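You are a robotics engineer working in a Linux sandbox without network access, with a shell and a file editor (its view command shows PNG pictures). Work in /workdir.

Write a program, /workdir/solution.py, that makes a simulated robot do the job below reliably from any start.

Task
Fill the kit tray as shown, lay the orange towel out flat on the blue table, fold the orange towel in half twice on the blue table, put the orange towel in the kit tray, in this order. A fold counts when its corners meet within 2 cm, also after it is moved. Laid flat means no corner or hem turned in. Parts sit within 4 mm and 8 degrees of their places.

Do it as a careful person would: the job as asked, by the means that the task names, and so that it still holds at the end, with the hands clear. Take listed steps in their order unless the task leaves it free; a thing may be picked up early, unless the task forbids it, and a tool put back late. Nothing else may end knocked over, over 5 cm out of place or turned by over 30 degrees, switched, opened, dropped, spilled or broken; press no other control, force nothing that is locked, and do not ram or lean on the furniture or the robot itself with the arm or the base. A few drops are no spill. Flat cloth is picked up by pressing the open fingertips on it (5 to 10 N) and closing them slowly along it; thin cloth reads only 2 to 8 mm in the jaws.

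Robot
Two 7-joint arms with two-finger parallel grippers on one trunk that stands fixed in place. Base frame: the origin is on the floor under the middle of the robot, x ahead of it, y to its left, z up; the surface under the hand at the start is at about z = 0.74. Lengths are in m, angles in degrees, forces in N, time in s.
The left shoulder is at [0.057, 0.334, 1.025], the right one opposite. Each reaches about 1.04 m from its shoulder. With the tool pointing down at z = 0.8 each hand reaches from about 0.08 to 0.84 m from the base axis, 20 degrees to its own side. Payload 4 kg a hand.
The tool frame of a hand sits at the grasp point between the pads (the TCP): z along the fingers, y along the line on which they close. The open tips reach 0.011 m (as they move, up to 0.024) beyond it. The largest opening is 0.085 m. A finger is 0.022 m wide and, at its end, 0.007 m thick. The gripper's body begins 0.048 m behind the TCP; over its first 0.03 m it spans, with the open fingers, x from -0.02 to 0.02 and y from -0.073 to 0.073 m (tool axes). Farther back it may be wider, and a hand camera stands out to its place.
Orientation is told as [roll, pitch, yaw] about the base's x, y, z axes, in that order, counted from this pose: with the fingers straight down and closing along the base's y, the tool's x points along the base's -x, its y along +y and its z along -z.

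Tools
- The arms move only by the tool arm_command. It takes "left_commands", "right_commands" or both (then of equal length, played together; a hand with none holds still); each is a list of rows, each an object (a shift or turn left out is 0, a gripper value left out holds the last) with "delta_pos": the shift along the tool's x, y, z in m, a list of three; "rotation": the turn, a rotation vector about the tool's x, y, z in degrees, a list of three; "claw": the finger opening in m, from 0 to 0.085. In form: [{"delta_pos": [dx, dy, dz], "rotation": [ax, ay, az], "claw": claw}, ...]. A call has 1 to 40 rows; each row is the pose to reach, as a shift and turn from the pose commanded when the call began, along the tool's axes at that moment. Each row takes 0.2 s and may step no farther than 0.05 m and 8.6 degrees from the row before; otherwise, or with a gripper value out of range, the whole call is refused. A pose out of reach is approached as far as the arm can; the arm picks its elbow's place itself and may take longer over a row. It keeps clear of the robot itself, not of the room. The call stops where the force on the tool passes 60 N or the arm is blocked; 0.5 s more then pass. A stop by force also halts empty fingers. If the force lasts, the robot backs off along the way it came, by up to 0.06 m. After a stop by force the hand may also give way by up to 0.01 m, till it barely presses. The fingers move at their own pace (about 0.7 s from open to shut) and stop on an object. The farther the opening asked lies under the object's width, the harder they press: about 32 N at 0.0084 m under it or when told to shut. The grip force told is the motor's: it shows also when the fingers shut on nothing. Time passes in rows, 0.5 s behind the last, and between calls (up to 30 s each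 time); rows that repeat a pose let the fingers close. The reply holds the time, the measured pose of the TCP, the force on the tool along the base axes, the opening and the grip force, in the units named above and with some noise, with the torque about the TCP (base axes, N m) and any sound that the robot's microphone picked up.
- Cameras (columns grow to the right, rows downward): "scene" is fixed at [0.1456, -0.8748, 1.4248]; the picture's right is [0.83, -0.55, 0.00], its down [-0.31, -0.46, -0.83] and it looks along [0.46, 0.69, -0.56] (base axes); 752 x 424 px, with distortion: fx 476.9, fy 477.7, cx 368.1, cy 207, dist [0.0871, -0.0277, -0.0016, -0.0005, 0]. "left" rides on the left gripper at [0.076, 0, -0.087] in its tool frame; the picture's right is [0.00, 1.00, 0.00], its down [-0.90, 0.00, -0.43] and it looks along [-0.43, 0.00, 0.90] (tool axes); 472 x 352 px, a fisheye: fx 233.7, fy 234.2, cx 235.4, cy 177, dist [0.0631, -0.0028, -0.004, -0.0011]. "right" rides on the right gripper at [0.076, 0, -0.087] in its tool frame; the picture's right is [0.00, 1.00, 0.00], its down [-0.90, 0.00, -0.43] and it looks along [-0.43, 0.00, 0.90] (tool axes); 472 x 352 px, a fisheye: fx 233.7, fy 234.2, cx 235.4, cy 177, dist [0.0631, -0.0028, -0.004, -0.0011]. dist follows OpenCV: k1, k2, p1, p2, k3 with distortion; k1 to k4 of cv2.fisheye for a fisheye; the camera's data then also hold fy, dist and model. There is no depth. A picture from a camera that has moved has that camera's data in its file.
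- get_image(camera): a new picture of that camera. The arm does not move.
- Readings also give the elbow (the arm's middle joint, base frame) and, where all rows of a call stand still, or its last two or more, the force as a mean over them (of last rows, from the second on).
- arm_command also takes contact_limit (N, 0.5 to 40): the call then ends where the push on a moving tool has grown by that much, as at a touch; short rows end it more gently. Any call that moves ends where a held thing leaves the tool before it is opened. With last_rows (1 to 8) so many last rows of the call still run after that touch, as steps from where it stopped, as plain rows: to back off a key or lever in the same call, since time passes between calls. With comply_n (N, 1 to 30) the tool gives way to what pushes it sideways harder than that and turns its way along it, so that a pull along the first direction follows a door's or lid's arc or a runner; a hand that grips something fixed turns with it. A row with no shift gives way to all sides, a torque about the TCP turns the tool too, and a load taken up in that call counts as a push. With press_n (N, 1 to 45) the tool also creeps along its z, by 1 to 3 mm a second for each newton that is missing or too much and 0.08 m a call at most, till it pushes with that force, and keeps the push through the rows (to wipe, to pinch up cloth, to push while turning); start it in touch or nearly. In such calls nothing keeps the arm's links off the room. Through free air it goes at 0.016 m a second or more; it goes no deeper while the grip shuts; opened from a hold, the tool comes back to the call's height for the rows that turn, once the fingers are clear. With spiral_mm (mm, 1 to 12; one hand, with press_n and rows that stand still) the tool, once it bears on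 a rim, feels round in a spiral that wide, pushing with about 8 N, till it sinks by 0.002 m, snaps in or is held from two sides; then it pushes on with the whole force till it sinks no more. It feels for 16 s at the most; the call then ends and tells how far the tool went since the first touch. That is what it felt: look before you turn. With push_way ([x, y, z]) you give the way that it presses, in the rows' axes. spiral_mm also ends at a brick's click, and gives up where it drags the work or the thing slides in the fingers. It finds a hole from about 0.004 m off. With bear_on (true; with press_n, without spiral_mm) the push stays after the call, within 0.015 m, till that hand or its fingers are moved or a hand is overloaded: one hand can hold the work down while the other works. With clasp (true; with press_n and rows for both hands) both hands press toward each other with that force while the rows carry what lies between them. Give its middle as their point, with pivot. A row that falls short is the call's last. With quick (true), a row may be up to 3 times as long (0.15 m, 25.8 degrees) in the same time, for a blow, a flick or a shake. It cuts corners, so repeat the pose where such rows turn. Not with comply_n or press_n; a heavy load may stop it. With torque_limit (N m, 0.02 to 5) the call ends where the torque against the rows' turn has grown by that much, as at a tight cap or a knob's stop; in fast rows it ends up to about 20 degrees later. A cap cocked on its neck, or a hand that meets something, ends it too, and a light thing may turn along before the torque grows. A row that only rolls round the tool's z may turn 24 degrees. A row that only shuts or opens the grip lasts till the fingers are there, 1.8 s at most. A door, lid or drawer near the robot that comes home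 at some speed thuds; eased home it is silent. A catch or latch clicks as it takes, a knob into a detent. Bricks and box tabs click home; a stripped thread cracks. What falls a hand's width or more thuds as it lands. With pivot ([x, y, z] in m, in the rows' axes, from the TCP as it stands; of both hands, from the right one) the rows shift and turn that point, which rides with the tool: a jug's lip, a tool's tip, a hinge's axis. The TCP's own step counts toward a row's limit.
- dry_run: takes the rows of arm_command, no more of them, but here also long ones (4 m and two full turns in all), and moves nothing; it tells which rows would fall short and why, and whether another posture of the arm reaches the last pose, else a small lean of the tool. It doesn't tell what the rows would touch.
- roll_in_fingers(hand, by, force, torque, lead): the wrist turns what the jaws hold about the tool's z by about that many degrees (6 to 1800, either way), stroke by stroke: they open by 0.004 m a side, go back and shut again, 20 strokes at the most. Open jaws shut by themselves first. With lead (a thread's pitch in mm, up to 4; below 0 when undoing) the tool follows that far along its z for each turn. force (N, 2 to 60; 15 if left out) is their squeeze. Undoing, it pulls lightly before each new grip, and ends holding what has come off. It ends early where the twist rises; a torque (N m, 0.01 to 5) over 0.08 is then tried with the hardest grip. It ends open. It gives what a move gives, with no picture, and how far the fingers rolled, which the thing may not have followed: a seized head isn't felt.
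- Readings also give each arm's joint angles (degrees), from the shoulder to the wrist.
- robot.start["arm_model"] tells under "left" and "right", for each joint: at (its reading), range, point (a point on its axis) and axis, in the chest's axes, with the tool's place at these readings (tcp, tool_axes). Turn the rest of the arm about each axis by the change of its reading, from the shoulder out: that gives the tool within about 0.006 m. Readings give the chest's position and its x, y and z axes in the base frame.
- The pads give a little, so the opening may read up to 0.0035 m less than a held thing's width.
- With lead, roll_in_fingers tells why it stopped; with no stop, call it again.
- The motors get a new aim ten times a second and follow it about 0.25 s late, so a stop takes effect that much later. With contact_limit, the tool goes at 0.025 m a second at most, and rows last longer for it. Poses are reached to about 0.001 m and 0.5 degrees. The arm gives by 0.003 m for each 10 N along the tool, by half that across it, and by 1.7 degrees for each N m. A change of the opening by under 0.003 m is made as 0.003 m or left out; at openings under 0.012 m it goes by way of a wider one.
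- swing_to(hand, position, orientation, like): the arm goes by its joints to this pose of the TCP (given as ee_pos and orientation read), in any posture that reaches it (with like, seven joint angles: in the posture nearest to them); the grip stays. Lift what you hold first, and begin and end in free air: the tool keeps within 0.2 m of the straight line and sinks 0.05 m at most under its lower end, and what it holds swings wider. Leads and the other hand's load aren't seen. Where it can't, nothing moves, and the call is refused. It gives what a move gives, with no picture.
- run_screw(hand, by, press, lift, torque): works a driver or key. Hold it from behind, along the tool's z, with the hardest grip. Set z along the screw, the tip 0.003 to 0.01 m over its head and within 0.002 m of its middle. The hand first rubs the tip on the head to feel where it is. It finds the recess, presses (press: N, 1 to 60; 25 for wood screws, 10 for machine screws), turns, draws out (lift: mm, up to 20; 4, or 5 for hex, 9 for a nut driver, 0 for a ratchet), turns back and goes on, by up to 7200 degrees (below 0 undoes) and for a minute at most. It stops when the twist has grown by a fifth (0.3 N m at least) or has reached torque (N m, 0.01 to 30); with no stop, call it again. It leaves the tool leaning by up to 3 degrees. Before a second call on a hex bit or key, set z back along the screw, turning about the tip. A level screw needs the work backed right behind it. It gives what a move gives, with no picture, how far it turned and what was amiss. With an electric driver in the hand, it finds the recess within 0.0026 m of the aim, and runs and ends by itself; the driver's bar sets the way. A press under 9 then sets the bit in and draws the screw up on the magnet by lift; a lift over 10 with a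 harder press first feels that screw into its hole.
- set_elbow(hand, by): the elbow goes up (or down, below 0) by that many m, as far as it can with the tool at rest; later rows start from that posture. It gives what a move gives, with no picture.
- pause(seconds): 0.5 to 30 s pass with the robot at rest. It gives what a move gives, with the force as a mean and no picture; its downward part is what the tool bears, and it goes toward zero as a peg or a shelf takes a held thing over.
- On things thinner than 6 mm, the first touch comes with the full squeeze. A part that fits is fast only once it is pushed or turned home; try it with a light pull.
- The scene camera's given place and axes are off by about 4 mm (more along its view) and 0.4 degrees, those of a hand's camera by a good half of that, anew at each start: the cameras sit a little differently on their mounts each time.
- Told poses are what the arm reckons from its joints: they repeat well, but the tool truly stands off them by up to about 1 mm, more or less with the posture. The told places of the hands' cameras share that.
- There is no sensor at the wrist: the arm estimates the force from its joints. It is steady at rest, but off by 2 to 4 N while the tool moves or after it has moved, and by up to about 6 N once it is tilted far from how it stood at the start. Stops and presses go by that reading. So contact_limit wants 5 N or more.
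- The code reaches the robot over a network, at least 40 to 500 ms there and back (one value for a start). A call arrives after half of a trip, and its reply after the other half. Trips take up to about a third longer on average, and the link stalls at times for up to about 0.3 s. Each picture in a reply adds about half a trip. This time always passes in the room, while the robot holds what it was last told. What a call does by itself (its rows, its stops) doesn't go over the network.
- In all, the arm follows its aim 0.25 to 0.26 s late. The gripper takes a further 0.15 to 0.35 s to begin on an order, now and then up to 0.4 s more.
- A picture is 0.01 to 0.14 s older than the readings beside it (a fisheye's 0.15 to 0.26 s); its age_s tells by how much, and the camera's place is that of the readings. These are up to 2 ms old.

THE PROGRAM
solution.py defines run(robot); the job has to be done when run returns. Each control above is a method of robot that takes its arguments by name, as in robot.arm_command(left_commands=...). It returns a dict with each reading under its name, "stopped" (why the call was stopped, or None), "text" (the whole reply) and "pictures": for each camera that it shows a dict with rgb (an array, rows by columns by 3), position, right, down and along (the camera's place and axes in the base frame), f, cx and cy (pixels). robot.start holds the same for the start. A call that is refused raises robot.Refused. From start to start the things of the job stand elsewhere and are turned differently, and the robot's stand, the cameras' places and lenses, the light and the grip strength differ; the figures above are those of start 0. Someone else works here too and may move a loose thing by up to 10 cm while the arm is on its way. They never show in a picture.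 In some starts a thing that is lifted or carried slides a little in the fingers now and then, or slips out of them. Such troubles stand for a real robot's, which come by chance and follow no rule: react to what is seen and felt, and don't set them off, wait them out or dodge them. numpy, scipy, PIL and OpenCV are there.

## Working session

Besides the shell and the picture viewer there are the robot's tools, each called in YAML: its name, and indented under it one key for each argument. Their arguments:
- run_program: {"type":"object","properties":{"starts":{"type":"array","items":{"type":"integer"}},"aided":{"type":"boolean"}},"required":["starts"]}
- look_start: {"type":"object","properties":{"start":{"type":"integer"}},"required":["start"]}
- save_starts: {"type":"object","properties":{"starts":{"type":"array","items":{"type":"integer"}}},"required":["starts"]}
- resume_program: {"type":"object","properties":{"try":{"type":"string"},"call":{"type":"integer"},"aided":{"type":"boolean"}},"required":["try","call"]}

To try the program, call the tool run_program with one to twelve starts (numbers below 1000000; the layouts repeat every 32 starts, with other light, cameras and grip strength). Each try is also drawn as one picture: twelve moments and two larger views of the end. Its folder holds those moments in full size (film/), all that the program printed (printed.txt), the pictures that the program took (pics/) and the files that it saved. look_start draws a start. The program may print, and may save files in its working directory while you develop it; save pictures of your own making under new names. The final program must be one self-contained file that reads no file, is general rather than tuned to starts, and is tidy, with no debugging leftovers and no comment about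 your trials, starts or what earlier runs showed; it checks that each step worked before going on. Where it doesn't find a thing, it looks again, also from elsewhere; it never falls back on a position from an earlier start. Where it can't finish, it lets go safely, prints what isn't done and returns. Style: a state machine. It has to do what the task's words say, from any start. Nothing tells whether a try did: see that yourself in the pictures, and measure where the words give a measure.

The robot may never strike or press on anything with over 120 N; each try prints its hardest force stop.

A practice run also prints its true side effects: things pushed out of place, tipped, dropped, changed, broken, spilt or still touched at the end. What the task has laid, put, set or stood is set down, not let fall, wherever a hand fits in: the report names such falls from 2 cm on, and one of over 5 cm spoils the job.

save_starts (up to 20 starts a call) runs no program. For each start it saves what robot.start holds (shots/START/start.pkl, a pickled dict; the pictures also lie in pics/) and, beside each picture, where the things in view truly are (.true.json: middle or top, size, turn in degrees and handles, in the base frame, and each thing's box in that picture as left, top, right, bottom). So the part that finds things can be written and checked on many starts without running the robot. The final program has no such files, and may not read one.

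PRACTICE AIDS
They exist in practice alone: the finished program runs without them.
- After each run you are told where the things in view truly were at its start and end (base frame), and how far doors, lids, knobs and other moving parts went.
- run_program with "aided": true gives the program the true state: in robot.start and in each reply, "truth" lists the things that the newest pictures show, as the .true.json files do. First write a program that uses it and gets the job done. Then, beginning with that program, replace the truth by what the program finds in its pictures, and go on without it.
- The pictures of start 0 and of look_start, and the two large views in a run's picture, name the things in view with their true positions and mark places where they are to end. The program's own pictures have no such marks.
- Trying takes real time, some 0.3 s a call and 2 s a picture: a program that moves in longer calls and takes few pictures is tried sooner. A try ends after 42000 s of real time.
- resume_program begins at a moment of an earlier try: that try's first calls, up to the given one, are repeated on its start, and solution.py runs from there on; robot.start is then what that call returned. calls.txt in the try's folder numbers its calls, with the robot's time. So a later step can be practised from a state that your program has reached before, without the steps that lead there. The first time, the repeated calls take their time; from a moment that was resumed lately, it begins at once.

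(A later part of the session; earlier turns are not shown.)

```bash
cd /workdir && sed -n 420,680p src/f_job.py; cat src/z_debug.py src/z_trial.py; cat dev/res.py
```

```text
        self.robot.lower_until_touch(hand, 0.025)
        self.let_part_go()
        return self.choose_move

    def insert_part(self):
        """Lowers the part into its pocket, feeling round for it if it lands on the rim."""
        robot, grasp, kind = self.robot, self.held, self.wanted
        hand, before = grasp.hand, self.tray
        depth = Tray.INSERT_Z - Tray.SEAT_Z
        robot.stay([hand], [None])
        self.see_tray([robot.view(hand)])
        check_part(self, grasp.carried_to(robot.pose(hand)), "held")
        if flat_distance(before.pocket(kind), self.tray.pocket(kind)) > 0.015:
            raise Setback("the tray has moved")
        planned = self.transfer.place
        place = grasp.setting_on(self.tray.pocket(kind), planned.head + self.tray.ahead - before.ahead, planned.tilt)

        def left_to_go():
            log("DEPTH %.1f" % (1e3 * (robot.pose(hand).p[2] - place.p[2])))
            return robot.pose(hand).p[2] - place.p[2]

        above = place.shifted((depth + 0.015) * UP)
        robot.move({hand: [above.raised_to(robot.pose(hand).p[2]), above]}, step=0.015)
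        robot.follow({hand: [above.shifted(-0.003 * UP), place.shifted(-0.006 * UP)]}, step=0.003, contact_limit=7)
        self.check_hold()
        if abs(left_to_go() - depth) < 0.007:
            robot.stay([hand], [None, None], press_n=10, spiral_mm=6, push_way=(-UP @ place.axes).tolist())
        if left_to_go() > depth - 0.007:
            raise Setback(f"the {kind.name} does not go into its pocket")
        self.let_part_go()
        return self.choose_move

    # ------------------------------------------------------------ the towel

    def see_towel(self, target, height, layers):
        views = self.robot.look_round(nearer_hand(self.tray.origin), target, height, (10, -45))
        self.towel = Towel(self.table, self.bench.ahead, views, layers)
        self.towel_spot = self.towel.box.mean(0)
        check_towel(self, layers)
        return views

    def look_over_bench(self):
        self.see_tray(self.see_towel(self.bench.point(0.19, self.variation / 2), 0.45, layers=1))

    def inspect_towel(self):
        self.checkpoint, self.bench = self.inspect_towel, Bench.for_both_arms(self.table, self.tray)
        self.look_over_bench()
        return self.fold_once if self.towel.is_flat else self.pick_towel_up

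    def take_one_layer(self, pinches):
        robot = self.robot
        self.tries += 1
        robot.pinch(pinches, press=7 if pinches[0].slope else 5)
        self.checkpoint = self.inspect_towel
        again = [pinch.on_top() for pinch in pinches if pinch.slope and robot.width(pinch.hand) > DOUBLED_CLOTH]
        if again and all(pinch.pose and abs(pinch.pose.tilt) < 20 for pinch in again):
            robot.release_cloth({pinch.hand: pinch.inward + 180 for pinch in again}, 0.0)
            robot.pinch(again, press=5)
        robot.carry_cloth({pinch.hand: [robot.pose(pinch.hand).shifted(0.08 * UP)] for pinch in pinches})

    def turn_to_the_front(self, hem):
        """Slides the towel round till this hem is the near one."""
        bench, middle = self.bench, self.towel.outline.mean(0)
        own = Frame(middle, bench.ahead + hem.turn)
        depth, across = own.coordinates(self.towel.outline)[0].max(), own.coordinates(hem.last.point)[1]
        self.robot.slide_cloth(middle, bench.point(0.39 - depth, -0.195 - across), -hem.turn / HEAP_FOLLOWS)
        self.look_over_bench()

    def choose_hem(self, sides):
        """The likeliest hem that both hands get at. On a sideways bench the towel may have to be turned for that."""
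        for may_turn in (self.bench.is_sideways, self.bench.is_sideways, False):
            terrain, hems = self.terrain(), find_hems(self.towel, self.bench, sides)
            handy = next((hem for hem in hems if hem.is_handy(terrain)), None)
            if not (hems and may_turn) or (handy and handy.doubt < hems[0].doubt + 2):
                return handy
            self.turn_to_the_front(hems[0])
            sides = (True,)

    def pick_towel_up(self):
        """Takes the towel by the ends of a hem; where that has not helped, by the opposite hem, then by one corner."""
        gain = (self.towel.area - self.area_before) / (TOWEL_SIDE ** 2 - self.area_before)
        self.area_before = max(self.area_before, min(self.towel.area, 0.97 * TOWEL_SIDE ** 2))
        self.stalls = 0 if gain > 0.2 else self.stalls + 1
        sides = {0: (True, False), 1: (not self.by_near_hem,)}.get(self.stalls, ())
        if hem := self.choose_hem(sides):
            self.by_near_hem = hem.is_near or self.bench.is_sideways
            self.take_one_layer(hem.pinches)
            return self.spread_towel
        pinch = plan_single_pinch(self.towel, self.terrain())
        self.robot.make_way_for(pinch.hand)
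        self.take_one_layer([pinch])
        return self.trail_towel

    def undo_first_fold(self):
        far_right, far_left = self.towel.outermost[2:]
        self.checkpoint, self.by_near_hem, self.area_before = self.inspect_towel, False, 0.0
        self.take_one_layer([Pinch.of_corner(hand, corner, self.bench).on_top()
                             for hand, corner in zip(HANDS, (far_left, far_right))])
        return self.spread_towel

    def shake_out(self):
        self.take_one_layer([Pinch.of_middle(nearer_hand(self.tray.origin), self.towel)])
        return self.trail_towel

    def spread_towel(self):
        """Lets the towel hang, draws its hem taut, and lays it down with that hem last."""
        robot, bench = self.robot, self.bench
        stations, turn = (LAYING_BACK, 45) if self.by_near_hem else (LAYING_FORTH, -45)

        def paths(aside, stations):
            return {hand: [reaching(hand, bench.point(depth, side * aside, TABLE_Z + height),
                                    bench.ahead + side * turn + bench.half_turn(hand, turn))
                           for depth, height in stations] for hand, side in SIDE.items()}

        def half_gap():
            return flat_distance(*(robot.pose(hand).tips() for hand in HANDS)) / 2

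        robot.carry_cloth({hand: robot.route(hand, first, TABLE_Z)[1:-1] + [second]
                           for hand, (first, second) in paths(min(half_gap(), 0.125), stations[:2]).items()})
        robot.follow({hand: [robot.pose(hand).shifted((0.147 - half_gap()) * side * unit(bench.ahead + 90))]
                      for hand, side in SIDE.items()}, step=0.002, contact_limit=5)
        log("GAP %.3f" % half_gap(), robot.width("left"), robot.width("right"))
        robot.carry_cloth(paths(half_gap(), stations[2:]))
        robot.release_cloth({hand: bench.ahead + side * (turn + 90) for hand, side in SIDE.items()}, 0.04, 0.005)
        return self.inspect_towel

    def trail_towel(self):
        """Lets the towel hang from one hand and draws it out along the table, which brings a hem to light."""
        robot = self.robot
        self.checkpoint, self.area_before = self.inspect_towel, 0.0
        hand, *others = robot.hands_with_cloth()
        if others:
            robot.stay(others, [0.05])
        here, lane = robot.pose(hand), self.bench.lane(hand)
        robot.carry_cloth({hand: [reaching(hand, here.tips() + 0.05 * UP, here.head)]})
        robot.make_way_for(hand)
        robot.carry_cloth({hand: [reaching(hand, lane.point(along, 0.0, TABLE_Z + height), self.table.ahead)
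                                  for along, height in TRAILING_PATH]})
        robot.release_cloth({hand: lane.ahead + 180}, 0.04)
        return self.inspect_towel

    def glance(self, hand, layers, find, expected):
        """Where a corner or an edge of the towel lies by now, as a hand sees it in mid-fold."""
        self.robot.stay([hand], [None])
        seen = find(Towel(self.table, self.bench.ahead, [self.robot.view(hand)], layers), expected)
        check_glance(self, hand, layers, seen, expected)
        return seen if flat_distance(seen, expected) < 0.1 / layers else expected

    def fold_once(self):
        """Lifts the near corners, which draws the far hem into easy reach, and lays them on its corners."""
        robot, bench = self.robot, self.bench
        near_left, near_right, far_right, far_left = self.towel.outermost
        swap = {hand: bench.half_turn(hand, -90) for hand in HANDS}
        robot.pinch([Pinch(hand, corner.point, corner.inward, wrap(corner.inward - 90 * SIDE[hand] + swap[hand]))
                     for hand, corner in zip(HANDS, (near_left, near_right))], press=7)

        def paths(left, right, stations):
            hem = Frame((left + right) / 2, azimuth(left - right) - 90).nudged(*FOLD_SKEW)
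            return {hand: [reaching(hand, hem.point(-short, side * HALF_HAND_GAP, TABLE_Z + height),
                                    hem.ahead + side * turn + swap[hand]) for short, height, turn in stations]
                    for hand, side in SIDE.items()}

        drawn = 0.08 if bench.is_sideways else 0.155
        ends = [corner.point - drawn * unit(bench.ahead) for corner in (far_left, far_right)]
        robot.carry_cloth(paths(*ends, [(0.335 - drawn, 0.06, -135), *FIRST_FOLD[:-2]]))
        ends = [self.glance(hand, 1, Towel.corner_near, end) for hand, end in zip(HANDS, ends)]
        robot.carry_cloth(paths(*ends, FIRST_FOLD[-2:]), step=0.02)
        outward = {hand: robot.pose(hand).head + 90 * side + swap[hand] for hand, side in SIDE.items()}
        robot.release_cloth(outward, 0.05, 0.007)
        self.towel_spot = np.mean(ends, axis=0) - TOWEL_SIDE / 4 * unit(bench.ahead)
        return self.check_first_fold

    def corners_meet(self, index, layers):
        """Looks straight down on the corners that lie at this corner of the towel's box."""
        spot, onward = np.roll(self.towel.box, -index, axis=0)[:2]
        view, = self.robot.look_round(nearer_hand(spot), spot, 0.22, (0,))
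        spread = corner_spread(view, Frame(spot, azimuth(onward - spot)), layers)
        log("SPREAD %.1f" % (1e3 * spread), layers, index, *spot[:2], azimuth(onward - spot), view.position - spot)
        return spread < CORNER_TOLERANCE

    def check_first_fold(self):
        self.checkpoint = self.check_first_fold
        self.see_towel(self.towel_spot, 0.33, layers=2)
        if self.towel.is_folded_once and self.corners_meet(FAR_RIGHT, 2) and self.corners_meet(FAR_LEFT, 2):
            return self.fold_again
        return self.shake_out if self.bench.is_sideways else self.undo_first_fold

    def fold_again(self):
        """Takes both layers at the left edge and lays them on the right one."""
        robot, hand = self.robot, "left"
        crease = [corner.point for corner in self.towel.outermost[:2]]
        rightward = azimuth(crease[1] - crease[0])
        start, end = (self.towel.edge_near(point + by * unit(rightward + 90)) for point, by in zip(crease, FROM_CREASE))
        pinch = Pinch(hand, start, rightward, rightward + 90, opening=0.056, gap=0.008, slope=9)
        robot.make_way_for(hand)
        robot.pinch([pinch], press=10, least_width=DOUBLED_CLOTH)

        def path(edge, stations):
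            return {hand: [reaching(hand, edge - short * unit(rightward) + height * UP, pinch.head)
                           for short, height in stations]}

        robot.carry_cloth(path(end, SECOND_FOLD[:-2]), step=0.02)
        shift = (self.glance(hand, 3, Towel.edge_near, end) - end) @ unit(rightward)
        robot.carry_cloth(path(end + shift * unit(rightward), SECOND_FOLD[-2:]), step=0.02)
        robot.release_cloth({hand: rightward}, 0.045, 0.003)
        self.towel_spot = self.towel_spot + TOWEL_SIDE / 4 * unit(rightward)
        return self.check_second_fold

    def check_second_fold(self):
        self.checkpoint = self.check_second_fold
        self.see_towel(self.towel_spot, 0.28, layers=4)
        if not (self.towel.is_folded_twice and self.corners_meet(FAR_RIGHT, 4)):
            return self.shake_out
        return self.turn_folded_towel if self.bench.is_sideways else self.stow_towel

    def turn_folded_towel(self):
        """Slides the towel round, so that its open side faces the tray."""
        start, self.towel_spot = self.towel_spot, self.bench.point(0.27, -0.06)
        self.bench = Bench.across(self.table, self.tray)
        self.robot.slide_cloth(start, self.towel_spot, 90)
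        return self.check_second_fold

    def stow_towel(self):
        """Takes the towel by its four corners and draws it over the rim into the tray."""
        self.look_at_tray()
        robot, hand = self.robot, nearer_hand(self.tray.origin)
        box, bed = self.towel.box, Frame(self.tray.bed_middle, self.tray.ahead)
        packet = Frame(box.mean(0), azimuth(box[0] - box[1]) - 90)
        pinch = Pinch(hand, self.towel.outermost[FAR_RIGHT].point, packet.ahead + 135, packet.ahead + 45,
                      opening=0.082, gap=0.004, slope=8)
        robot.pinch([pinch], press=12, least_width=0.008)
        tips, head = robot.pose(hand).tips(), bed.ahead + STOWING_TURN
        x, y = packet.coordinates(tips)
        room = pinch.opening / 2 * unit(head - 90)  # the hand goes this much farther as it opens
        path = [reaching(hand, bed.point(x + out, y + left, TABLE_Z + height) + room, head).shifted(-room)
                for out, left, height in STOWING_PATH]
        robot.carry_cloth({hand: [reaching(hand, tips + 0.02 * UP, pinch.head), *path]}, step=0.018)
        robot.work_one_finger({hand: head + 90}, 0.012, pinch.opening)
        robot.rise(hand)
        return self.check_stowed

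    def check_stowed(self):
        self.checkpoint = self.check_stowed
        self.see_tray(self.see_towel(self.tray.bed_middle, 0.28, layers=5))
        is_stowed = self.towel.is_folded_twice and self.tray.bed_holds(self.towel.outline)
        return self.finish if is_stowed and self.corners_meet(FAR_RIGHT, 5) else self.shake_out


def run(robot):
    try: Trial(Spy(robot)).run()
    except Exception: log(__import__('traceback').format_exc())


# ---- development only
import builtins, pickle, time as _time
_LOG = open('log.txt', 'w')
def log(*a): builtins.print(*a, file=_LOG, flush=True)
np.set_printoptions(precision=4, suppress=True, linewidth=200)
class Spy:
    def __init__(s, robot):
        s.r = robot; s.start = robot.start; s.Refused = robot.Refused; s.n = 0; s.truth = {}; s.truths = {}; s.note(robot.start)
    def note(s, r):
        for t in r.get('truth') or []:
            s.truth[t['name'] + ('_top' if 'top' in t else '')] = t
        if r.get('pictures'):
            pass
    def __getattr__(s, name):
        def call(**kw):
            try: r = getattr(s.r, name)(**kw)
            except s.r.Refused as e:
                log('   REFUSED', name, e); raise
            s.n += 1; s.note(r)
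            if name == 'get_image': log('   #%d pic %s' % (s.n, kw['camera']))
            elif 'time' in r:
                hs = [h for h in HANDS if h + '_commands' in kw or kw.get('hand') == h]
                ex = [l for l in r['text'].split('\n') if not l.startswith(('left_', 'right_', 'chest', 'time', 'truth', 'left joints', 'right joints'))]
                o = {k: v for k, v in kw.items() if not k.endswith('_commands') and k not in ('hand', 'position', 'orientation', 'like', 'push_way')}
                for h in hs:
                    log('   #%d %.1f' % (s.n, r['time']), h[0], r[h + '_ee_pos'], r[h + '_orientation'], 'F', r[h + '_contact_force'], 'w', r[h + '_width'], r[h + '_grasp_force'], 'q', [round(q) for q in r[h + '_joint angles']], o or '', ex or '')
            return r
        return call
Pose.__repr__ = lambda s: '<%.3f %.3f %.3f h%.0f t%.0f r%.0f>' % (*s.p, s.head, s.tilt, s.roll)
def check_tray(job, share):
    t = job.robot.robot.truth.get('kit tray_top')
    if t: log('TRAY share %.2f' % share, ((job.tray.origin - t['top'] - .157 * unit(t['yaw'] + 90))[:2] * 1e3).round(1), '%.1f' % (job.tray.ahead - t['yaw'] - 90))
def check_part(job, part, tag):
    t = job.robot.robot.truth.get(part.kind.name)
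    if t: log('PART', part.kind.name[:5], tag, ((part.middle - t['centre']) * 1e3).round(1), 'lean %.0f/%.0f' % (part.lean, t['tilt']), '' if part.kind.is_round else 'yaw %.0f' % wrap(azimuth(part.axes[:, 0]) - t['yaw'], 180))
    else: log('PART', part.kind.name[:5], tag, part.middle, 'lean %.0f' % part.lean)
def check_held(job):
    if job.robot.robot.truth:
        job.robot.view(job.held.hand); check_part(job, job.held.carried_to(job.robot.pose(job.held.hand)), 'held')
_SHOTS = {}
_view = Robot.view
def _spy_view(s, hand, *a, **k):
    v = _view(s, hand, *a, **k); p = v.pose
    _SHOTS[s.robot.n] = dict(hand=hand, pose=(p.p, p.head, p.tilt, p.roll), width=v.width, mount=s.mount_error.get(hand, np.zeros(6)), truth=dict(s.robot.truth))
    pickle.dump(_SHOTS, open('views.pkl', 'wb'))
    return v
Robot.view = _spy_view
def check_towel(job, layers):
    t = job.robot.robot.truth.get('orange towel'); tw = job.towel
    log('TABLE', *job.table.origin[:2], job.table.ahead, job.table.coordinates(job.bench.point(.2, 0))[1])
    head = 'TOWEL%d area %.2f size %.0f %.0f' % (layers, tw.area / .35**2, *np.multiply(tw.size, 1e3)) + ('' if tw.is_smooth or layers == 1 else ' ROUGH')
    if not t: return log(head)
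    c = np.array(t['own_corners']); side = np.linalg.norm(c - np.roll(c, -1, 0), axis=1)
    if layers == 1:
        job.order = [np.linalg.norm(c - p, axis=1).argmin() for p in tw.box]
        return log(head, 'open %.2f top %.0f' % (t['lies_open'], 1e3 * (t['top_z'] - .74)), 'sides', np.int32(side * 1e3))
    c = c[job.order][::-1]; f = azimuth(tw.box[0] - tw.box[1]) - 90 + 0 * (layers == 5)
    off = lambda i, j: '(%.0f %.0f)' % tuple(1e3 * np.array(Frame(c[j], f).coordinates(c[i])))
    if layers == 2: log(head, 'L', off(3, 0), 'R', off(2, 1), 'top %.0f' % (1e3 * (t['top_z'] - .74)))
    else: log(head, off(3, 0), off(2, 0), off(1, 0), 'MAX %.0f' % (1e3 * max(flat_distance(a, b) for a in c for b in c)), 'z', np.int32(1e3 * (c[[0, 3, 2, 1], 2] - .74)))
def check_glance(job, hand, layers, seen, expected):
    t = job.robot.robot.truth.get('orange towel'); f = lambda v: '(%.0f %.0f)' % tuple(v[:2] * 1e3)
    extra = ''
    if t and layers == 1: extra = 'true' + f(np.array(t['own_corners'])[job.order][3 - HANDS.index(hand)] - seen)
    log('GLANCE', hand[0], f(seen - expected), extra)
Job.snap = lambda *a: None
LAYOUTS=np.array([[0.661, 0.061], [0.589, 0.009], [0.495, 0.636], [0.59, 0.073], [0.73, 0.123], [0.692, 0.166], [0.682, -0.016], [0.667, 0.198], [0.647, 0.055], [0.628, 0.052], [0.673, 0.144], [0.679, 0.124], [0.767, 0.047], [0.747, 0.222], [0.634, 0.036], [0.671, 0.072], [0.719, 0.194], [0.706, -0.001], [0.607, -0.036], [0.625, 0.18], [0.712, 0.057], [0.649, 0.238], [0.661, 0.164], [0.616, 0.044], [0.668, 0.114], [0.609, 0.004], [0.739, 0.081], [0.683, 0.106], [0.633, 0.089], [0.612, 0.015], [0.66, 0.089], [0.643, -0.006]])
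class Trial(Job):
    looks = 0
    def __init__(s, robot):
        s.layout = np.linalg.norm(LAYOUTS - robot.truth['orange towel']['centre'][:2], axis=1).argmin(); s.v = s.layout % len(VARIANTS)
        log('SETBACK V%d' % s.v); globals().update(VARIANTS[s.v]); Job.__init__(s, robot)
    def inspect_towel(s):
        s.looks += 1
        return Job.inspect_towel(s) if s.looks < 22 else None
VARIANTS = [{}]
# res.py run call state "overrides" -> z_trial for resuming a dev run at a towel state
import sys,re,pickle,os,numpy as np
run,call,state,over=sys.argv[1],int(sys.argv[2]),sys.argv[3],sys.argv[4]
S=pickle.load(open(f'runs/{run}/views.pkl','rb')); L=open(f'runs/{run}/log.txt').read()
n=max(k for k in S if k<=call); mounts={s['hand']:list(map(float,s['mount'])) for k,s in S.items() if k<=call}
tb=[float(x) for x in re.search(r'TABLE (.*)',L)[1].split()]
pre=L[:re.search(r'#%d '%call,L).start()]; f=int(re.findall(r'#(\d+) pic',pre[:pre.rindex('TOWEL1')])[-1])
open('src/z_trial.py','w').write(f'''
class Trial(Job):
    def get_bearings(s):
        r = s.robot.robot; r.get_image(camera='scene'); T = r.truth; t = {S[n]['truth']['kit tray_top']}
        s.table = Table(np.array([{tb[0]}, {tb[1]}, 0]), {tb[2]}, 0, 0); s.tray = Tray(np.array(t['top']) + .157 * unit(t['yaw'] + 90), t['yaw'] + 90)
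        y = s.table.coordinates(s.tray.origin)[1]; s.table = replace(s.table, right_end=y - .26, left_end=y + .93)
        s.filled = list(KIT); s.robot.mount_error = {{h: np.array(m) for h, m in {mounts}.items()}}
        s.bench = Bench.for_both_arms(s.table, s.tray); s.towel_spot = at_height(T['orange towel']['centre'], TABLE_Z)
        c = np.array({S[f]['truth']['orange towel']['own_corners']}); s.order = np.argsort([(azimuth(p - c.mean(0)) - s.bench.ahead - 90) % 360 for p in c])
        return s.{state}
    def recover(s): return None
    def shake_out(s): return None
    def corners_meet(s, *a): return True
{over}
''')
os.system('sh build.sh')
```

```bash
cd /workdir && cat src/e_towel.py; sed -n 1,258p src/a_motion.py
```

```text
# ---------------------------------------------------------------- seeing the towel

TOWEL_SIDE, LAYER = 0.35, 0.006
CELL = 0.001  # of the top views
FAR_RIGHT, FAR_LEFT = 2, 3  # among the corners of the towel's box


@dataclass(frozen=True)
class Corner:
    """A point of the towel's outline where two fairly straight edges meet."""
    index: int
    point: np.ndarray
    inward: float
    angle: float
    bluntness: float  # how far the cloth ends short of where the edges would meet
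    waviness: float

    @property
    def doubt(self):
        """Small for a true corner that lies flat."""
        return abs(self.angle - 90) / 20 + self.bluntness / 0.008 + self.waviness / 0.002


def redness(rgb):
    red, _, blue = cv2.split(rgb)
    return (red - blue) / (red + blue + 0.1)


def log_brightness(rgb):
    return np.log(rgb[..., :2] + 0.02).mean(2)


def shows_a_flap(view, grid, mask):
    """Whether a sharp step in brightness runs well inside the mask."""
    seen = ndimage.binary_fill_holes(mask) & (view.labels_at(grid) != UNSEEN)
    inside = ndimage.distance_transform_edt(ndimage.binary_erosion(seen)) > 0.031 / CELL
    steepness = ndimage.gaussian_gradient_magnitude(log_brightness(view.sample(view.rgb, grid)), 1.5)
    return (steepness[inside] > 0.033).sum() > 100


def corner_spread(view, corner, layers):
    """How far lower layers stand out from the top one at a corner of the folded towel, given as a frame."""
    patch = corner.point(*np.mgrid[-0.015:0.075:CELL, -0.015:0.075:CELL], TABLE_Z + layers * LAYER)
    rgb = view.sample(view.rgb, patch)
    light, top = log_brightness(rgb), [25, 25]

    def rise(axis, start, end):
        """The brightness gain along one axis, in a strip that far from the top layer's corner."""
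        return np.gradient(light.take(top[1 - axis] + np.arange(start, end), 1 - axis).mean(1 - axis))[:60]

    for axis in (0, 1, 0):
        steps = rise(axis, 4, 24)
        top[axis] = np.flatnonzero((steps == ndimage.maximum_filter1d(steps, 5)) & (steps > 0.018)).max(initial=2)
    for axis in (0, 1):
        top[axis] += rise(axis, 1, 5)[top[axis] - 2:top[axis] + 7].argmax() - 2
    cloth = np.argwhere(ndimage.binary_opening(redness(rgb) > 0.2)[:top[0] + 9, :top[1] + 9])
    return CELL * np.linalg.norm(top - cloth.min(0, initial=len(patch)))


class Towel:
    """The towel's outline on the table, counterclockwise in even steps."""
    STEP = 0.002

    def __init__(self, table, ahead, views, layers):
        self.ahead, z = ahead, TABLE_Z + layers * LAYER / 2
        grid = table.point(*np.mgrid[0.003:0.445:CELL, table.right_end + 0.03:table.left_end:CELL], z)
        red = [np.where(view.labels_at(grid) == UNSEEN, np.nan, view.sample(redness(view.rgb), grid)) for view in views]
        mask = largest_blob(ndimage.binary_opening(np.fmin.reduce(red) > 0.1, iterations=2))
        self.area = ndimage.binary_fill_holes(mask).sum() * CELL ** 2
        if self.area < 0.008:
            raise Setback("the towel is not in sight")
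        self.is_smooth = not all(shows_a_flap(view, grid, mask) for view in views)
        contours, _ = cv2.findContours(np.uint8(mask), cv2.RETR_EXTERNAL, cv2.CHAIN_APPROX_NONE)
        columns, rows = contours[0][:, 0].T
        line = ndimage.gaussian_filter1d(grid[rows, columns], 1.5, axis=0, mode="wrap")
        run = np.r_[0, np.cumsum(np.linalg.norm(np.diff(line, axis=0), axis=1))]
        self.outline = np.stack([np.interp(np.arange(0, run[-1], self.STEP), run, v) for v in line.T], 1)

    def stretch(self, index, start, end):
        """The outline between two distances from one of its points."""
        steps = np.linspace(start, end, round(abs(end - start) / self.STEP) + 1) / self.STEP
        return self.outline[(index + np.round(steps).astype(int)) % len(self.outline)]

    def index_near(self, point):
        return np.linalg.norm((self.outline - point)[:, :2], axis=1).argmin()

    def edge_near(self, point):
        return at_height(self.stretch(self.index_near(point), -0.012, 0.012).mean(0), TABLE_Z)

    def corner_near(self, point):
        return min((corner.point for corner in self.corners), key=lambda p: flat_distance(p, point), default=point)

    @cached_property
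    def corners(self):
        before, after = (np.roll(self.outline, by, axis=0) - self.outline for by in (14, -14))
        bend = np.degrees(np.arctan2(np.cross(after, before)[:, 2], (after * before).sum(1))) % 360
        sharpest = (bend == ndimage.minimum_filter1d(bend, 25, mode="wrap")) & (bend < 150)
        return [self._corner(index) for index in np.flatnonzero(sharpest)]

    def _corner(self, index):
        legs = [self.stretch(index, 0.012 * way, 0.056 * way) for way in (1, -1)]
        ways = [azimuth(leg[-8:].mean(0) - leg[:8].mean(0)) for leg in legs]
        normals = np.array([unit(ways[0] - 90), unit(ways[1] + 90)])
        angle = (ways[1] - ways[0]) % 360
        inward = ways[0] + angle / 2
        offsets = [leg @ normal for leg, normal in zip(legs, normals)]
        meeting = np.linalg.lstsq(normals, np.mean(offsets, axis=1), rcond=None)[0]
        tip = self.outline[index]
        bluntness = flat_distance(meeting, tip)
        point = meeting if bluntness < 0.008 else tip - 0.004 * unit(inward)
        return Corner(index, at_height(point, TABLE_Z), wrap(inward), angle, bluntness, np.std(offsets, axis=1).max())

    @cached_property
    def box(self):
        """The corners of the smallest rectangle round the towel: near left, near right, far right, far left."""
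        rectangle = cv2.minAreaRect(np.float32(self.outline[:, :2]))
        points = np.array([at_height(p, TABLE_Z) for p in cv2.boxPoints(rectangle)])
        return points[np.argsort([(azimuth(p - points.mean(0)) - self.ahead - 90) % 360 for p in points])]

    @property
    def size(self):
        """Along the table and across it."""
        return flat_distance(*self.box[:2]), flat_distance(*self.box[1:3])

    @cached_property
    def outermost(self):
        """The corners nearest to those of the box."""
        return [self._corner(self.index_near(point)) for point in self.box]

    @property
    def is_flat(self):
        tips = self.outline[[corner.index for corner in self.outermost]]
        sides, diagonals = (np.linalg.norm(tips - np.roll(tips, by, axis=0), axis=1) for by in (1, 2))
        log("FLAT?", np.int32(sides * 1e3), np.int32(diagonals[:2] * 1e3), np.round([c.doubt for c in self.outermost], 1))
        return (self.area > 0.95 * TOWEL_SIDE ** 2 and sides.min() > 0.94 * TOWEL_SIDE
                and diagonals.min() > 1.33 * TOWEL_SIDE and max(corner.doubt for corner in self.outermost) < 1.9)

    def is_rectangle(self, least, most):
        return (self.is_smooth and np.all(np.clip(self.size, least, most) == self.size)
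                and self.area > 0.85 * np.prod(self.size))

    @property
    def is_folded_once(self):
        return self.is_rectangle((0.335, 0.165), (0.375, 0.186))

    @property
    def is_folded_twice(self):
        return self.is_rectangle(0.165, 0.202)


# ---------------------------------------------------------------- planning the towel's moves

@dataclass(frozen=True)
class Bench(Frame):
    """The strip of the table on which the towel is laid and folded, with a hand on either side."""
    is_sideways: bool = False

    @classmethod
    def across(cls, table, tray):
        return cls(table.point(0.0, max(0.0, table.coordinates(tray.origin)[1] + 0.44)), table.ahead)

    @classmethod
    def for_both_arms(cls, table, tray):
        """Across the table; where the right arm is too short for that, along it toward the tray."""
        bench = cls.across(table, tray)
        if flat_distance(bench.point(table.FREE_DEPTH, -TOWEL_SIDE / 2), SHOULDER["right"]) < 1.0:
            return bench
        return cls(bench.point(0.23, 0.135), table.ahead - 90, is_sideways=True)

    def half_turn(self, hand, turn):
        """180 where a wrist can't well take that turn (the left hand's, mirrored for the right one) here,
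        so that the fingers swap places; else 0."""
        pose = Pose(self.point(0.2, SIDE[hand] * TOWEL_SIDE / 2), self.ahead + SIDE[hand] * turn)
        return 180 * (abs(wrist_turn(hand, pose)) > 130)

    def lane(self, hand):
        """The line along the table on which one hand alone can draw the towel out."""
        if self.is_sideways:
            return Frame(self.point(0.17, min(0.0, 0.1 * SIDE[hand])), self.ahead)
        return Frame(self.point(0.2, 0.03), self.ahead + 90 * SIDE[hand])


@dataclass(frozen=True)
class Pinch:
    """Fingers astride the towel's edge: one on the table beside it, the other on the cloth."""
    hand: str
    edge: np.ndarray
    inward: float
    head: float
    opening: float = 0.048
    gap: float = 0.008  # between the outer finger and the edge
    slope: float = 3.0  # of the line from the outer fingertip up to the inner one

    @classmethod
    def of_corner(cls, hand, corner, bench):
        """Along the corner's diagonal, or as nearly so as the arm's reach allows."""
        across = 90 * SIDE[hand] + bench.half_turn(hand, 45)
        choices = [cls(hand, corner.point, corner.inward + skew, wrap(corner.inward + skew + across))
                   for skew in (0, -10, 10, -20, 20)]
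        return min(choices, key=lambda pinch: max(abs(pinch.pose.tilt), 30) if pinch.pose else 90)

    @classmethod
    def of_middle(cls, hand, towel):
        middle = towel.outline.mean(0)
        head = azimuth(middle - SHOULDER[hand])
        return cls(hand, middle, head + 90, head, opening=0.04, gap=0.02, slope=0.0)

    @property
    def middle(self):
        return at_height(self.edge, TABLE_Z) + (self.opening / 2 - self.gap) * unit(self.inward)

    @cached_property
    def pose(self):
        """With the lowest edge of the fingertips on the table; None if it is out of reach."""
        roll = self.slope * np.sign(wrap(self.inward - self.head))
        for tilt in (0, 6, 12, -12, 18, 24, -24, 30, 36, 42, 48):
            rise = np.sin(np.radians([abs(tilt), self.slope])) @ [0.011, self.opening / 2 + 0.007]
            pose = Pose.of_tips(self.middle + rise * UP, self.head, tilt, roll, self.opening)
            if in_reach(self.hand, pose) and in_reach(self.hand, pose.shifted(0.1 * UP)):
                return pose
        return None

    def on_top(self):
        """Both fingers on the cloth, which takes up the top layer alone."""
        return replace(self, opening=0.04, gap=-0.018, slope=0.0)

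    def is_possible(self, terrain):
        if not self.pose:
            return False
        points = self.pose.p + hand_points(self.opening) @ self.pose.axes.T
        return terrain.overlap(points, 0.004) < 0.006


class Hem:
    """The towel's outline from one corner on to another."""

    def __init__(self, towel, first, second, bench):
        length = (second.index - first.index) % len(towel.outline) * towel.STEP
        self.span = flat_distance(first.point, second.point)
        self.doubt = (first.doubt + second.doubt + min(abs(length - TOWEL_SIDE + 0.005) / 0.02, 4)
                      + max(0.0, self.span - TOWEL_SIDE - 0.01) / 0.02)
        self.turn = wrap(azimuth(second.point - first.point) + 90 - bench.ahead)  # 0 for a straight near hem
        self.is_near = abs(self.turn) < 90
        self.last = second
        ends = (first, second) if self.is_near else (second, first)
        self.pinches = [Pinch.of_corner(*choice, bench) for choice in zip(HANDS, ends)]

    def is_handy(self, terrain):
        return abs(wrap(self.turn, 180)) < 50 and all(pinch.is_possible(terrain) for pinch in self.pinches)


def find_hems(towel, bench, sides):
    """What looks like whole hems, the likeliest first. sides tells which will do: True near ones, False far ones."""
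    hems = [Hem(towel, *ends, bench) for ends in itertools.permutations(towel.corners, 2)]
    hems = [hem for hem in hems if hem.is_near in sides and hem.doubt < 9 and hem.span > 0.22]
    log("HEM", sorted((round(float(h.doubt + 2 * (not h.is_near)), 1), bool(h.is_near)) for h in hems)[:3])
    return sorted(hems, key=lambda hem: hem.doubt + 2 * (abs(hem.turn) > 50))


def plan_single_pinch(towel, terrain):
    """A pinch of the clearest corner that a hand gets at, or else of the middle."""
    options = []
    for corner in sorted(towel.corners, key=lambda corner: corner.doubt):
        for hand in sorted(HANDS, key=lambda hand: flat_distance(corner.point, SHOULDER[hand])):
            bearing = azimuth(corner.point - SHOULDER[hand])
            options.append(Pinch(hand, corner.point, corner.inward, bearing + wrap(corner.inward + 90 - bearing, 180)))
    for pinch in options + [Pinch.of_middle(hand, towel) for hand in HANDS]:
        if pinch.is_possible(terrain):
            return pinch
    raise Setback("no hand gets at the towel")

import copy
import itertools
from dataclasses import dataclass, replace
from functools import cached_property, lru_cache

import cv2
import numpy as np
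from scipy import ndimage
from scipy.optimize import least_squares
from scipy.sparse import csr_matrix
from scipy.sparse.csgraph import dijkstra
from scipy.spatial import cKDTree
from scipy.spatial.transform import Rotation

# ---------------------------------------------------------------- geometry

HANDS = ("left", "right")
SIDE = {"left": 1.0, "right": -1.0}
SHOULDER = {hand: np.array([0.057, 0.334 * SIDE[hand], 1.025]) for hand in HANDS}
UPPER_ARM, FOREARM, WRIST_BEHIND_TCP = 0.42, 0.314, 0.31
WRIST_REACH = 0.718
OPEN = 0.085
TABLE_Z = 0.74
UP = np.array([0.0, 0.0, 1.0])


class Setback(Exception):
    """A step did not work out; the state machine looks again and retries."""


def unit(angle):
    """The level unit vector with this azimuth (degrees)."""
    return np.array([np.cos(np.radians(angle)), np.sin(np.radians(angle)), 0.0])


def azimuth(v):
    return float(np.degrees(np.arctan2(v[1], v[0])))


def wrap(angle, period=360.0):
    return (angle + period / 2) % period - period / 2


def at_height(p, z):
    return np.array([p[0], p[1], z])


def flat_distance(a, b):
    return float(np.hypot(a[0] - b[0], a[1] - b[1]))


def nearer_hand(point):
    return min(HANDS, key=lambda hand: flat_distance(point, SHOULDER[hand]))


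def tip_length(width):
    """How far the fingertips stand beyond the TCP at this opening."""
    return np.sqrt(0.0575 ** 2 - (width / 2 - 0.0055) ** 2) - 0.033


def box_points(x, y, z, spacing=0.008):
    """Points that fill a box, given by its ranges."""
    ticks = [np.linspace(a, b, int(abs(b - a) / spacing) + 2) for a, b in (x, y, z)]
    return np.stack(np.meshgrid(*ticks), -1).reshape(-1, 3)


def finger_boxes(width):
    """The pads and links of both fingers in the tool frame."""
    tip, half = tip_length(width), width / 2
    pieces = [(0.011, half, half + 0.007, tip - 0.040, tip),
              (0.008, half, half + 0.012, tip - 0.040, tip - 0.007),
              (0.014, half, half + 0.016, tip - 0.046, tip - 0.038),
              (0.017, half, half + 0.034, tip - 0.070, tip - 0.046)]
    return [box_points((-x, x), (side * inner, side * outer), (back, front), 0.01)
            for x, inner, outer, back, front in pieces for side in (1, -1)]


@lru_cache
def hand_points(width):
    """The whole hand with its camera and wrist, in the tool frame."""
    return np.vstack(finger_boxes(width) + [
        box_points((-0.020, 0.020), (-0.073, 0.073), (-0.078, -0.048), 0.016),
        box_points((-0.040, 0.040), (-0.045, 0.045), (-0.140, -0.078), 0.02),
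        box_points((-0.062, 0.100), (-0.030, 0.030), (-0.140, -0.078), 0.02),
        box_points((-0.045, 0.045), (-0.045, 0.045), (-0.350, -0.140), 0.05)])


@dataclass(frozen=True)
class Pose:
    """A TCP pose. head: azimuth of the camera's side of the hand; tilt: how far the
    fingers point that way; roll: a turn about that level direction."""
    p: np.ndarray
    head: float
    tilt: float = 0.0
    roll: float = 0.0

    @cached_property
    def axes(self):
        turn = Rotation.from_euler("ZXY", [self.head + 180, -self.roll, self.tilt], degrees=True)
        return turn.as_matrix() * [-1, 1, -1]

    @classmethod
    def of_tips(cls, point, head, tilt=0.0, roll=0.0, width=0.0):
        """The pose that has the middle of the fingertips at the point."""
        pose = cls(np.asarray(point, float), head, tilt, roll)
        return pose.shifted(-pose.axes[:, 2] * tip_length(width))

    @classmethod
    def of_camera(cls, point, head, tilt):
        """The pose that has the hand camera at the point; tilt 25 looks straight down."""
        pose = cls(np.asarray(point, float), head, tilt)
        return pose.shifted(-pose.axes @ [0.076, 0.0, -0.087])

    @classmethod
    def of_turn(cls, point, turn):
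        """From the rotation that the robot's orientation readings describe."""
        yaw, roll, tilt = turn.as_euler("ZXY", degrees=True)
        return cls(np.asarray(point, float), wrap(yaw - 180), tilt, -roll)

    def leaning(self, toward, angle):
        """Swung about the shut fingertips, so that they point that much more toward an azimuth."""
        swing = Rotation.from_rotvec(angle * unit(toward - 90), degrees=True)
        return Pose.of_turn(self.tips() + swing.apply(self.p - self.tips()),
                            swing * Rotation.from_matrix(self.axes * [-1, 1, -1]))

    def tips(self, width=0.0):
        return self.p + self.axes[:, 2] * tip_length(width)

    def shifted(self, by):
        return replace(self, p=self.p + by)

    def raised_to(self, z):
        return replace(self, p=at_height(self.p, max(z, self.p[2])))


def wrist_turn(hand, pose):
    """How far the hand is turned from the middle of its last joint's range."""
    return wrap(pose.head - azimuth(pose.p - SHOULDER[hand]))


def in_reach(hand, pose):
    """Whether the arm gets there with its elbow up and ahead of the shoulder, and its wrist within range."""
    wrist = pose.p - WRIST_BEHIND_TCP * pose.axes[:, 2] - SHOULDER[hand]
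    span = np.linalg.norm(wrist)
    if not 0.28 < span < WRIST_REACH or np.linalg.norm(wrist - UP * UPPER_ARM) < FOREARM + 0.03:
        return False
    rise = np.arcsin(wrist[2] / span) - np.arccos((span ** 2 + FOREARM ** 2 - UPPER_ARM ** 2) / (2 * span * FOREARM))
    forearm = np.cos(rise) * unit(azimuth(wrist)) + np.sin(rise) * UP
    return abs(wrist_turn(hand, pose)) < 140 and forearm @ pose.axes[:, 2] > np.cos(np.radians(114))


def within_reach(hand, pose):
    """The pose, leaning about the fingertips no more than the arm's reach asks.
    A plain tilt is preferred, as it keeps both fingertips level."""
    away = azimuth(pose.p - SHOULDER[hand])
    choices = (pose.leaning(*swing) for lean in sorted(range(-60, 104, 4), key=abs)
               for swing in ((pose.head, np.clip(lean, -32, 32)), (away, lean / 1.5)))
    return next((choice for choice in choices if in_reach(hand, choice)), pose)


def reaching(hand, tips, head):
    """The most upright pose that has the shut fingertips at a point."""
    return within_reach(hand, Pose.of_tips(tips, wrap(head)))


# ---------------------------------------------------------------- arms

class Arms:
    """Moves both arms through poses given in the base frame."""

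    def __init__(self, robot):
        self.robot = robot
        self.reading = robot.pause(seconds=0.5)

    def pose(self, hand):
        turn = Rotation.from_euler("xyz", self.reading[hand + "_orientation"], degrees=True)
        return Pose.of_turn(self.reading[hand + "_ee_pos"], turn)

    def width(self, hand):
        return self.reading[hand + "_width"]

    def follow(self, paths, step=0.045, claw=None, **options):
        """Takes each hand through its list of poses, in step with the other hand.
        Returns why the move was stopped, or None."""
        rows = self._interpolate(paths, step)
        count = len(next(iter(rows.values())))
        for first in range(0, count, 40):
            commands = {hand + "_commands": self._relative(hand, poses[first:first + 40], claw)
                        for hand, poses in rows.items()}
            self.reading = self.robot.arm_command(**commands, **options)
            if self.reading["stopped"]:
                return self.reading["stopped"]
            if any(np.linalg.norm(self.pose(hand).p - poses[:first + 40][-1].p) > 0.02
                   for hand, poses in rows.items()):
                return "out of reach"
        return None

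    def move(self, paths, **options):
        """As follow, for moves that have to arrive."""
        stopped = self.follow(paths, **options)
        if stopped:
            raise Setback(f"a move ended early ({stopped})")

    def stay(self, hands, claws, **options):
        """Rows without a shift, one for each finger opening (None keeps it)."""
        rows = [{} if claw is None else {"claw": float(claw)} for claw in claws]
        rows = [dict(row, delta_pos=[0.0, 0.0, 0.0]) for row in rows]
        self.reading = self.robot.arm_command(**{hand + "_commands": rows for hand in hands}, **options)

    def work_one_finger(self, still, start, end, **options):
        """Changes the opening slowly, and shifts each hand so that the finger toward its azimuth stays put."""
        def shift(hand, wider):
            axes = self.pose(hand).axes
            return (max(wider, 0) * abs(axes[2, 1]) * UP - wider * unit(still[hand])) / 2 @ axes

        claws = np.linspace(start, end, int(abs(end - start) / 0.004) + 1)
        orders = [float(claw) if claw > 0.006 else 0.0 for claw in [*claws[1:], end, end]]
        commands = {hand + "_commands": [{"claw": order, "delta_pos": shift(hand, before - start).tolist()}
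                                         for before, order in zip([*claws, end], orders)]
                    for hand in still}
        self.reading = self.robot.arm_command(**commands, **options)

    def is_bent_back(self, hand):
        return self.reading[hand + "_joint angles"][1] < -10

    def is_twisted(self, hand):
        joints = self.reading[hand + "_joint angles"]
        return self.is_bent_back(hand) or abs(joints[2]) > 40 or joints[3] < 0 or abs(joints[4]) > 100

    def unwind(self, hand, pose):
        """Goes to the pose by the joints, into the plain elbow-up posture."""
        like = [-SIDE[hand] * azimuth(pose.p - SHOULDER[hand]), 15, 0, 95, 0, 50, 0]
        self.reading = self.robot.swing_to(hand=hand, position=pose.p.tolist(), like=like,
                                           orientation=[0.0, pose.tilt, wrap(pose.head + 180)])

    def _interpolate(self, paths, step):
        def numbers(hand, pose):
            head = azimuth(pose.p - SHOULDER[hand]) + wrist_turn(hand, pose)
            return [*pose.p, head, pose.tilt, pose.roll]

        knots = np.array([[numbers(hand, pose) for pose in [self.pose(hand), *path]]
                          for hand, path in paths.items()])
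        rows = []
        for a, b in zip(knots.swapaxes(0, 1), knots.swapaxes(0, 1)[1:]):
            shift = np.linalg.norm((b - a)[:, :3], axis=1).max()
            turn = np.linalg.norm((b - a)[:, 3:], axis=1).max()
            n = int(max(shift / step, turn / 7.0)) + 1
            rows += [a + (b - a) * (i + 1) / n for i in range(n)]
        return {hand: [Pose(row[k, :3], *row[k, 3:]) for row in rows] for k, hand in enumerate(paths)}

    def _relative(self, hand, poses, claw):
        start = self.pose(hand)
        back = start.axes.T
        grip = {} if claw is None else {"claw": float(claw)}
        return [{"delta_pos": (back @ (pose.p - start.p)).tolist(),
                 "rotation": Rotation.from_matrix(back @ pose.axes).as_rotvec(degrees=True).tolist(),
                 **grip} for pose in poses]
```

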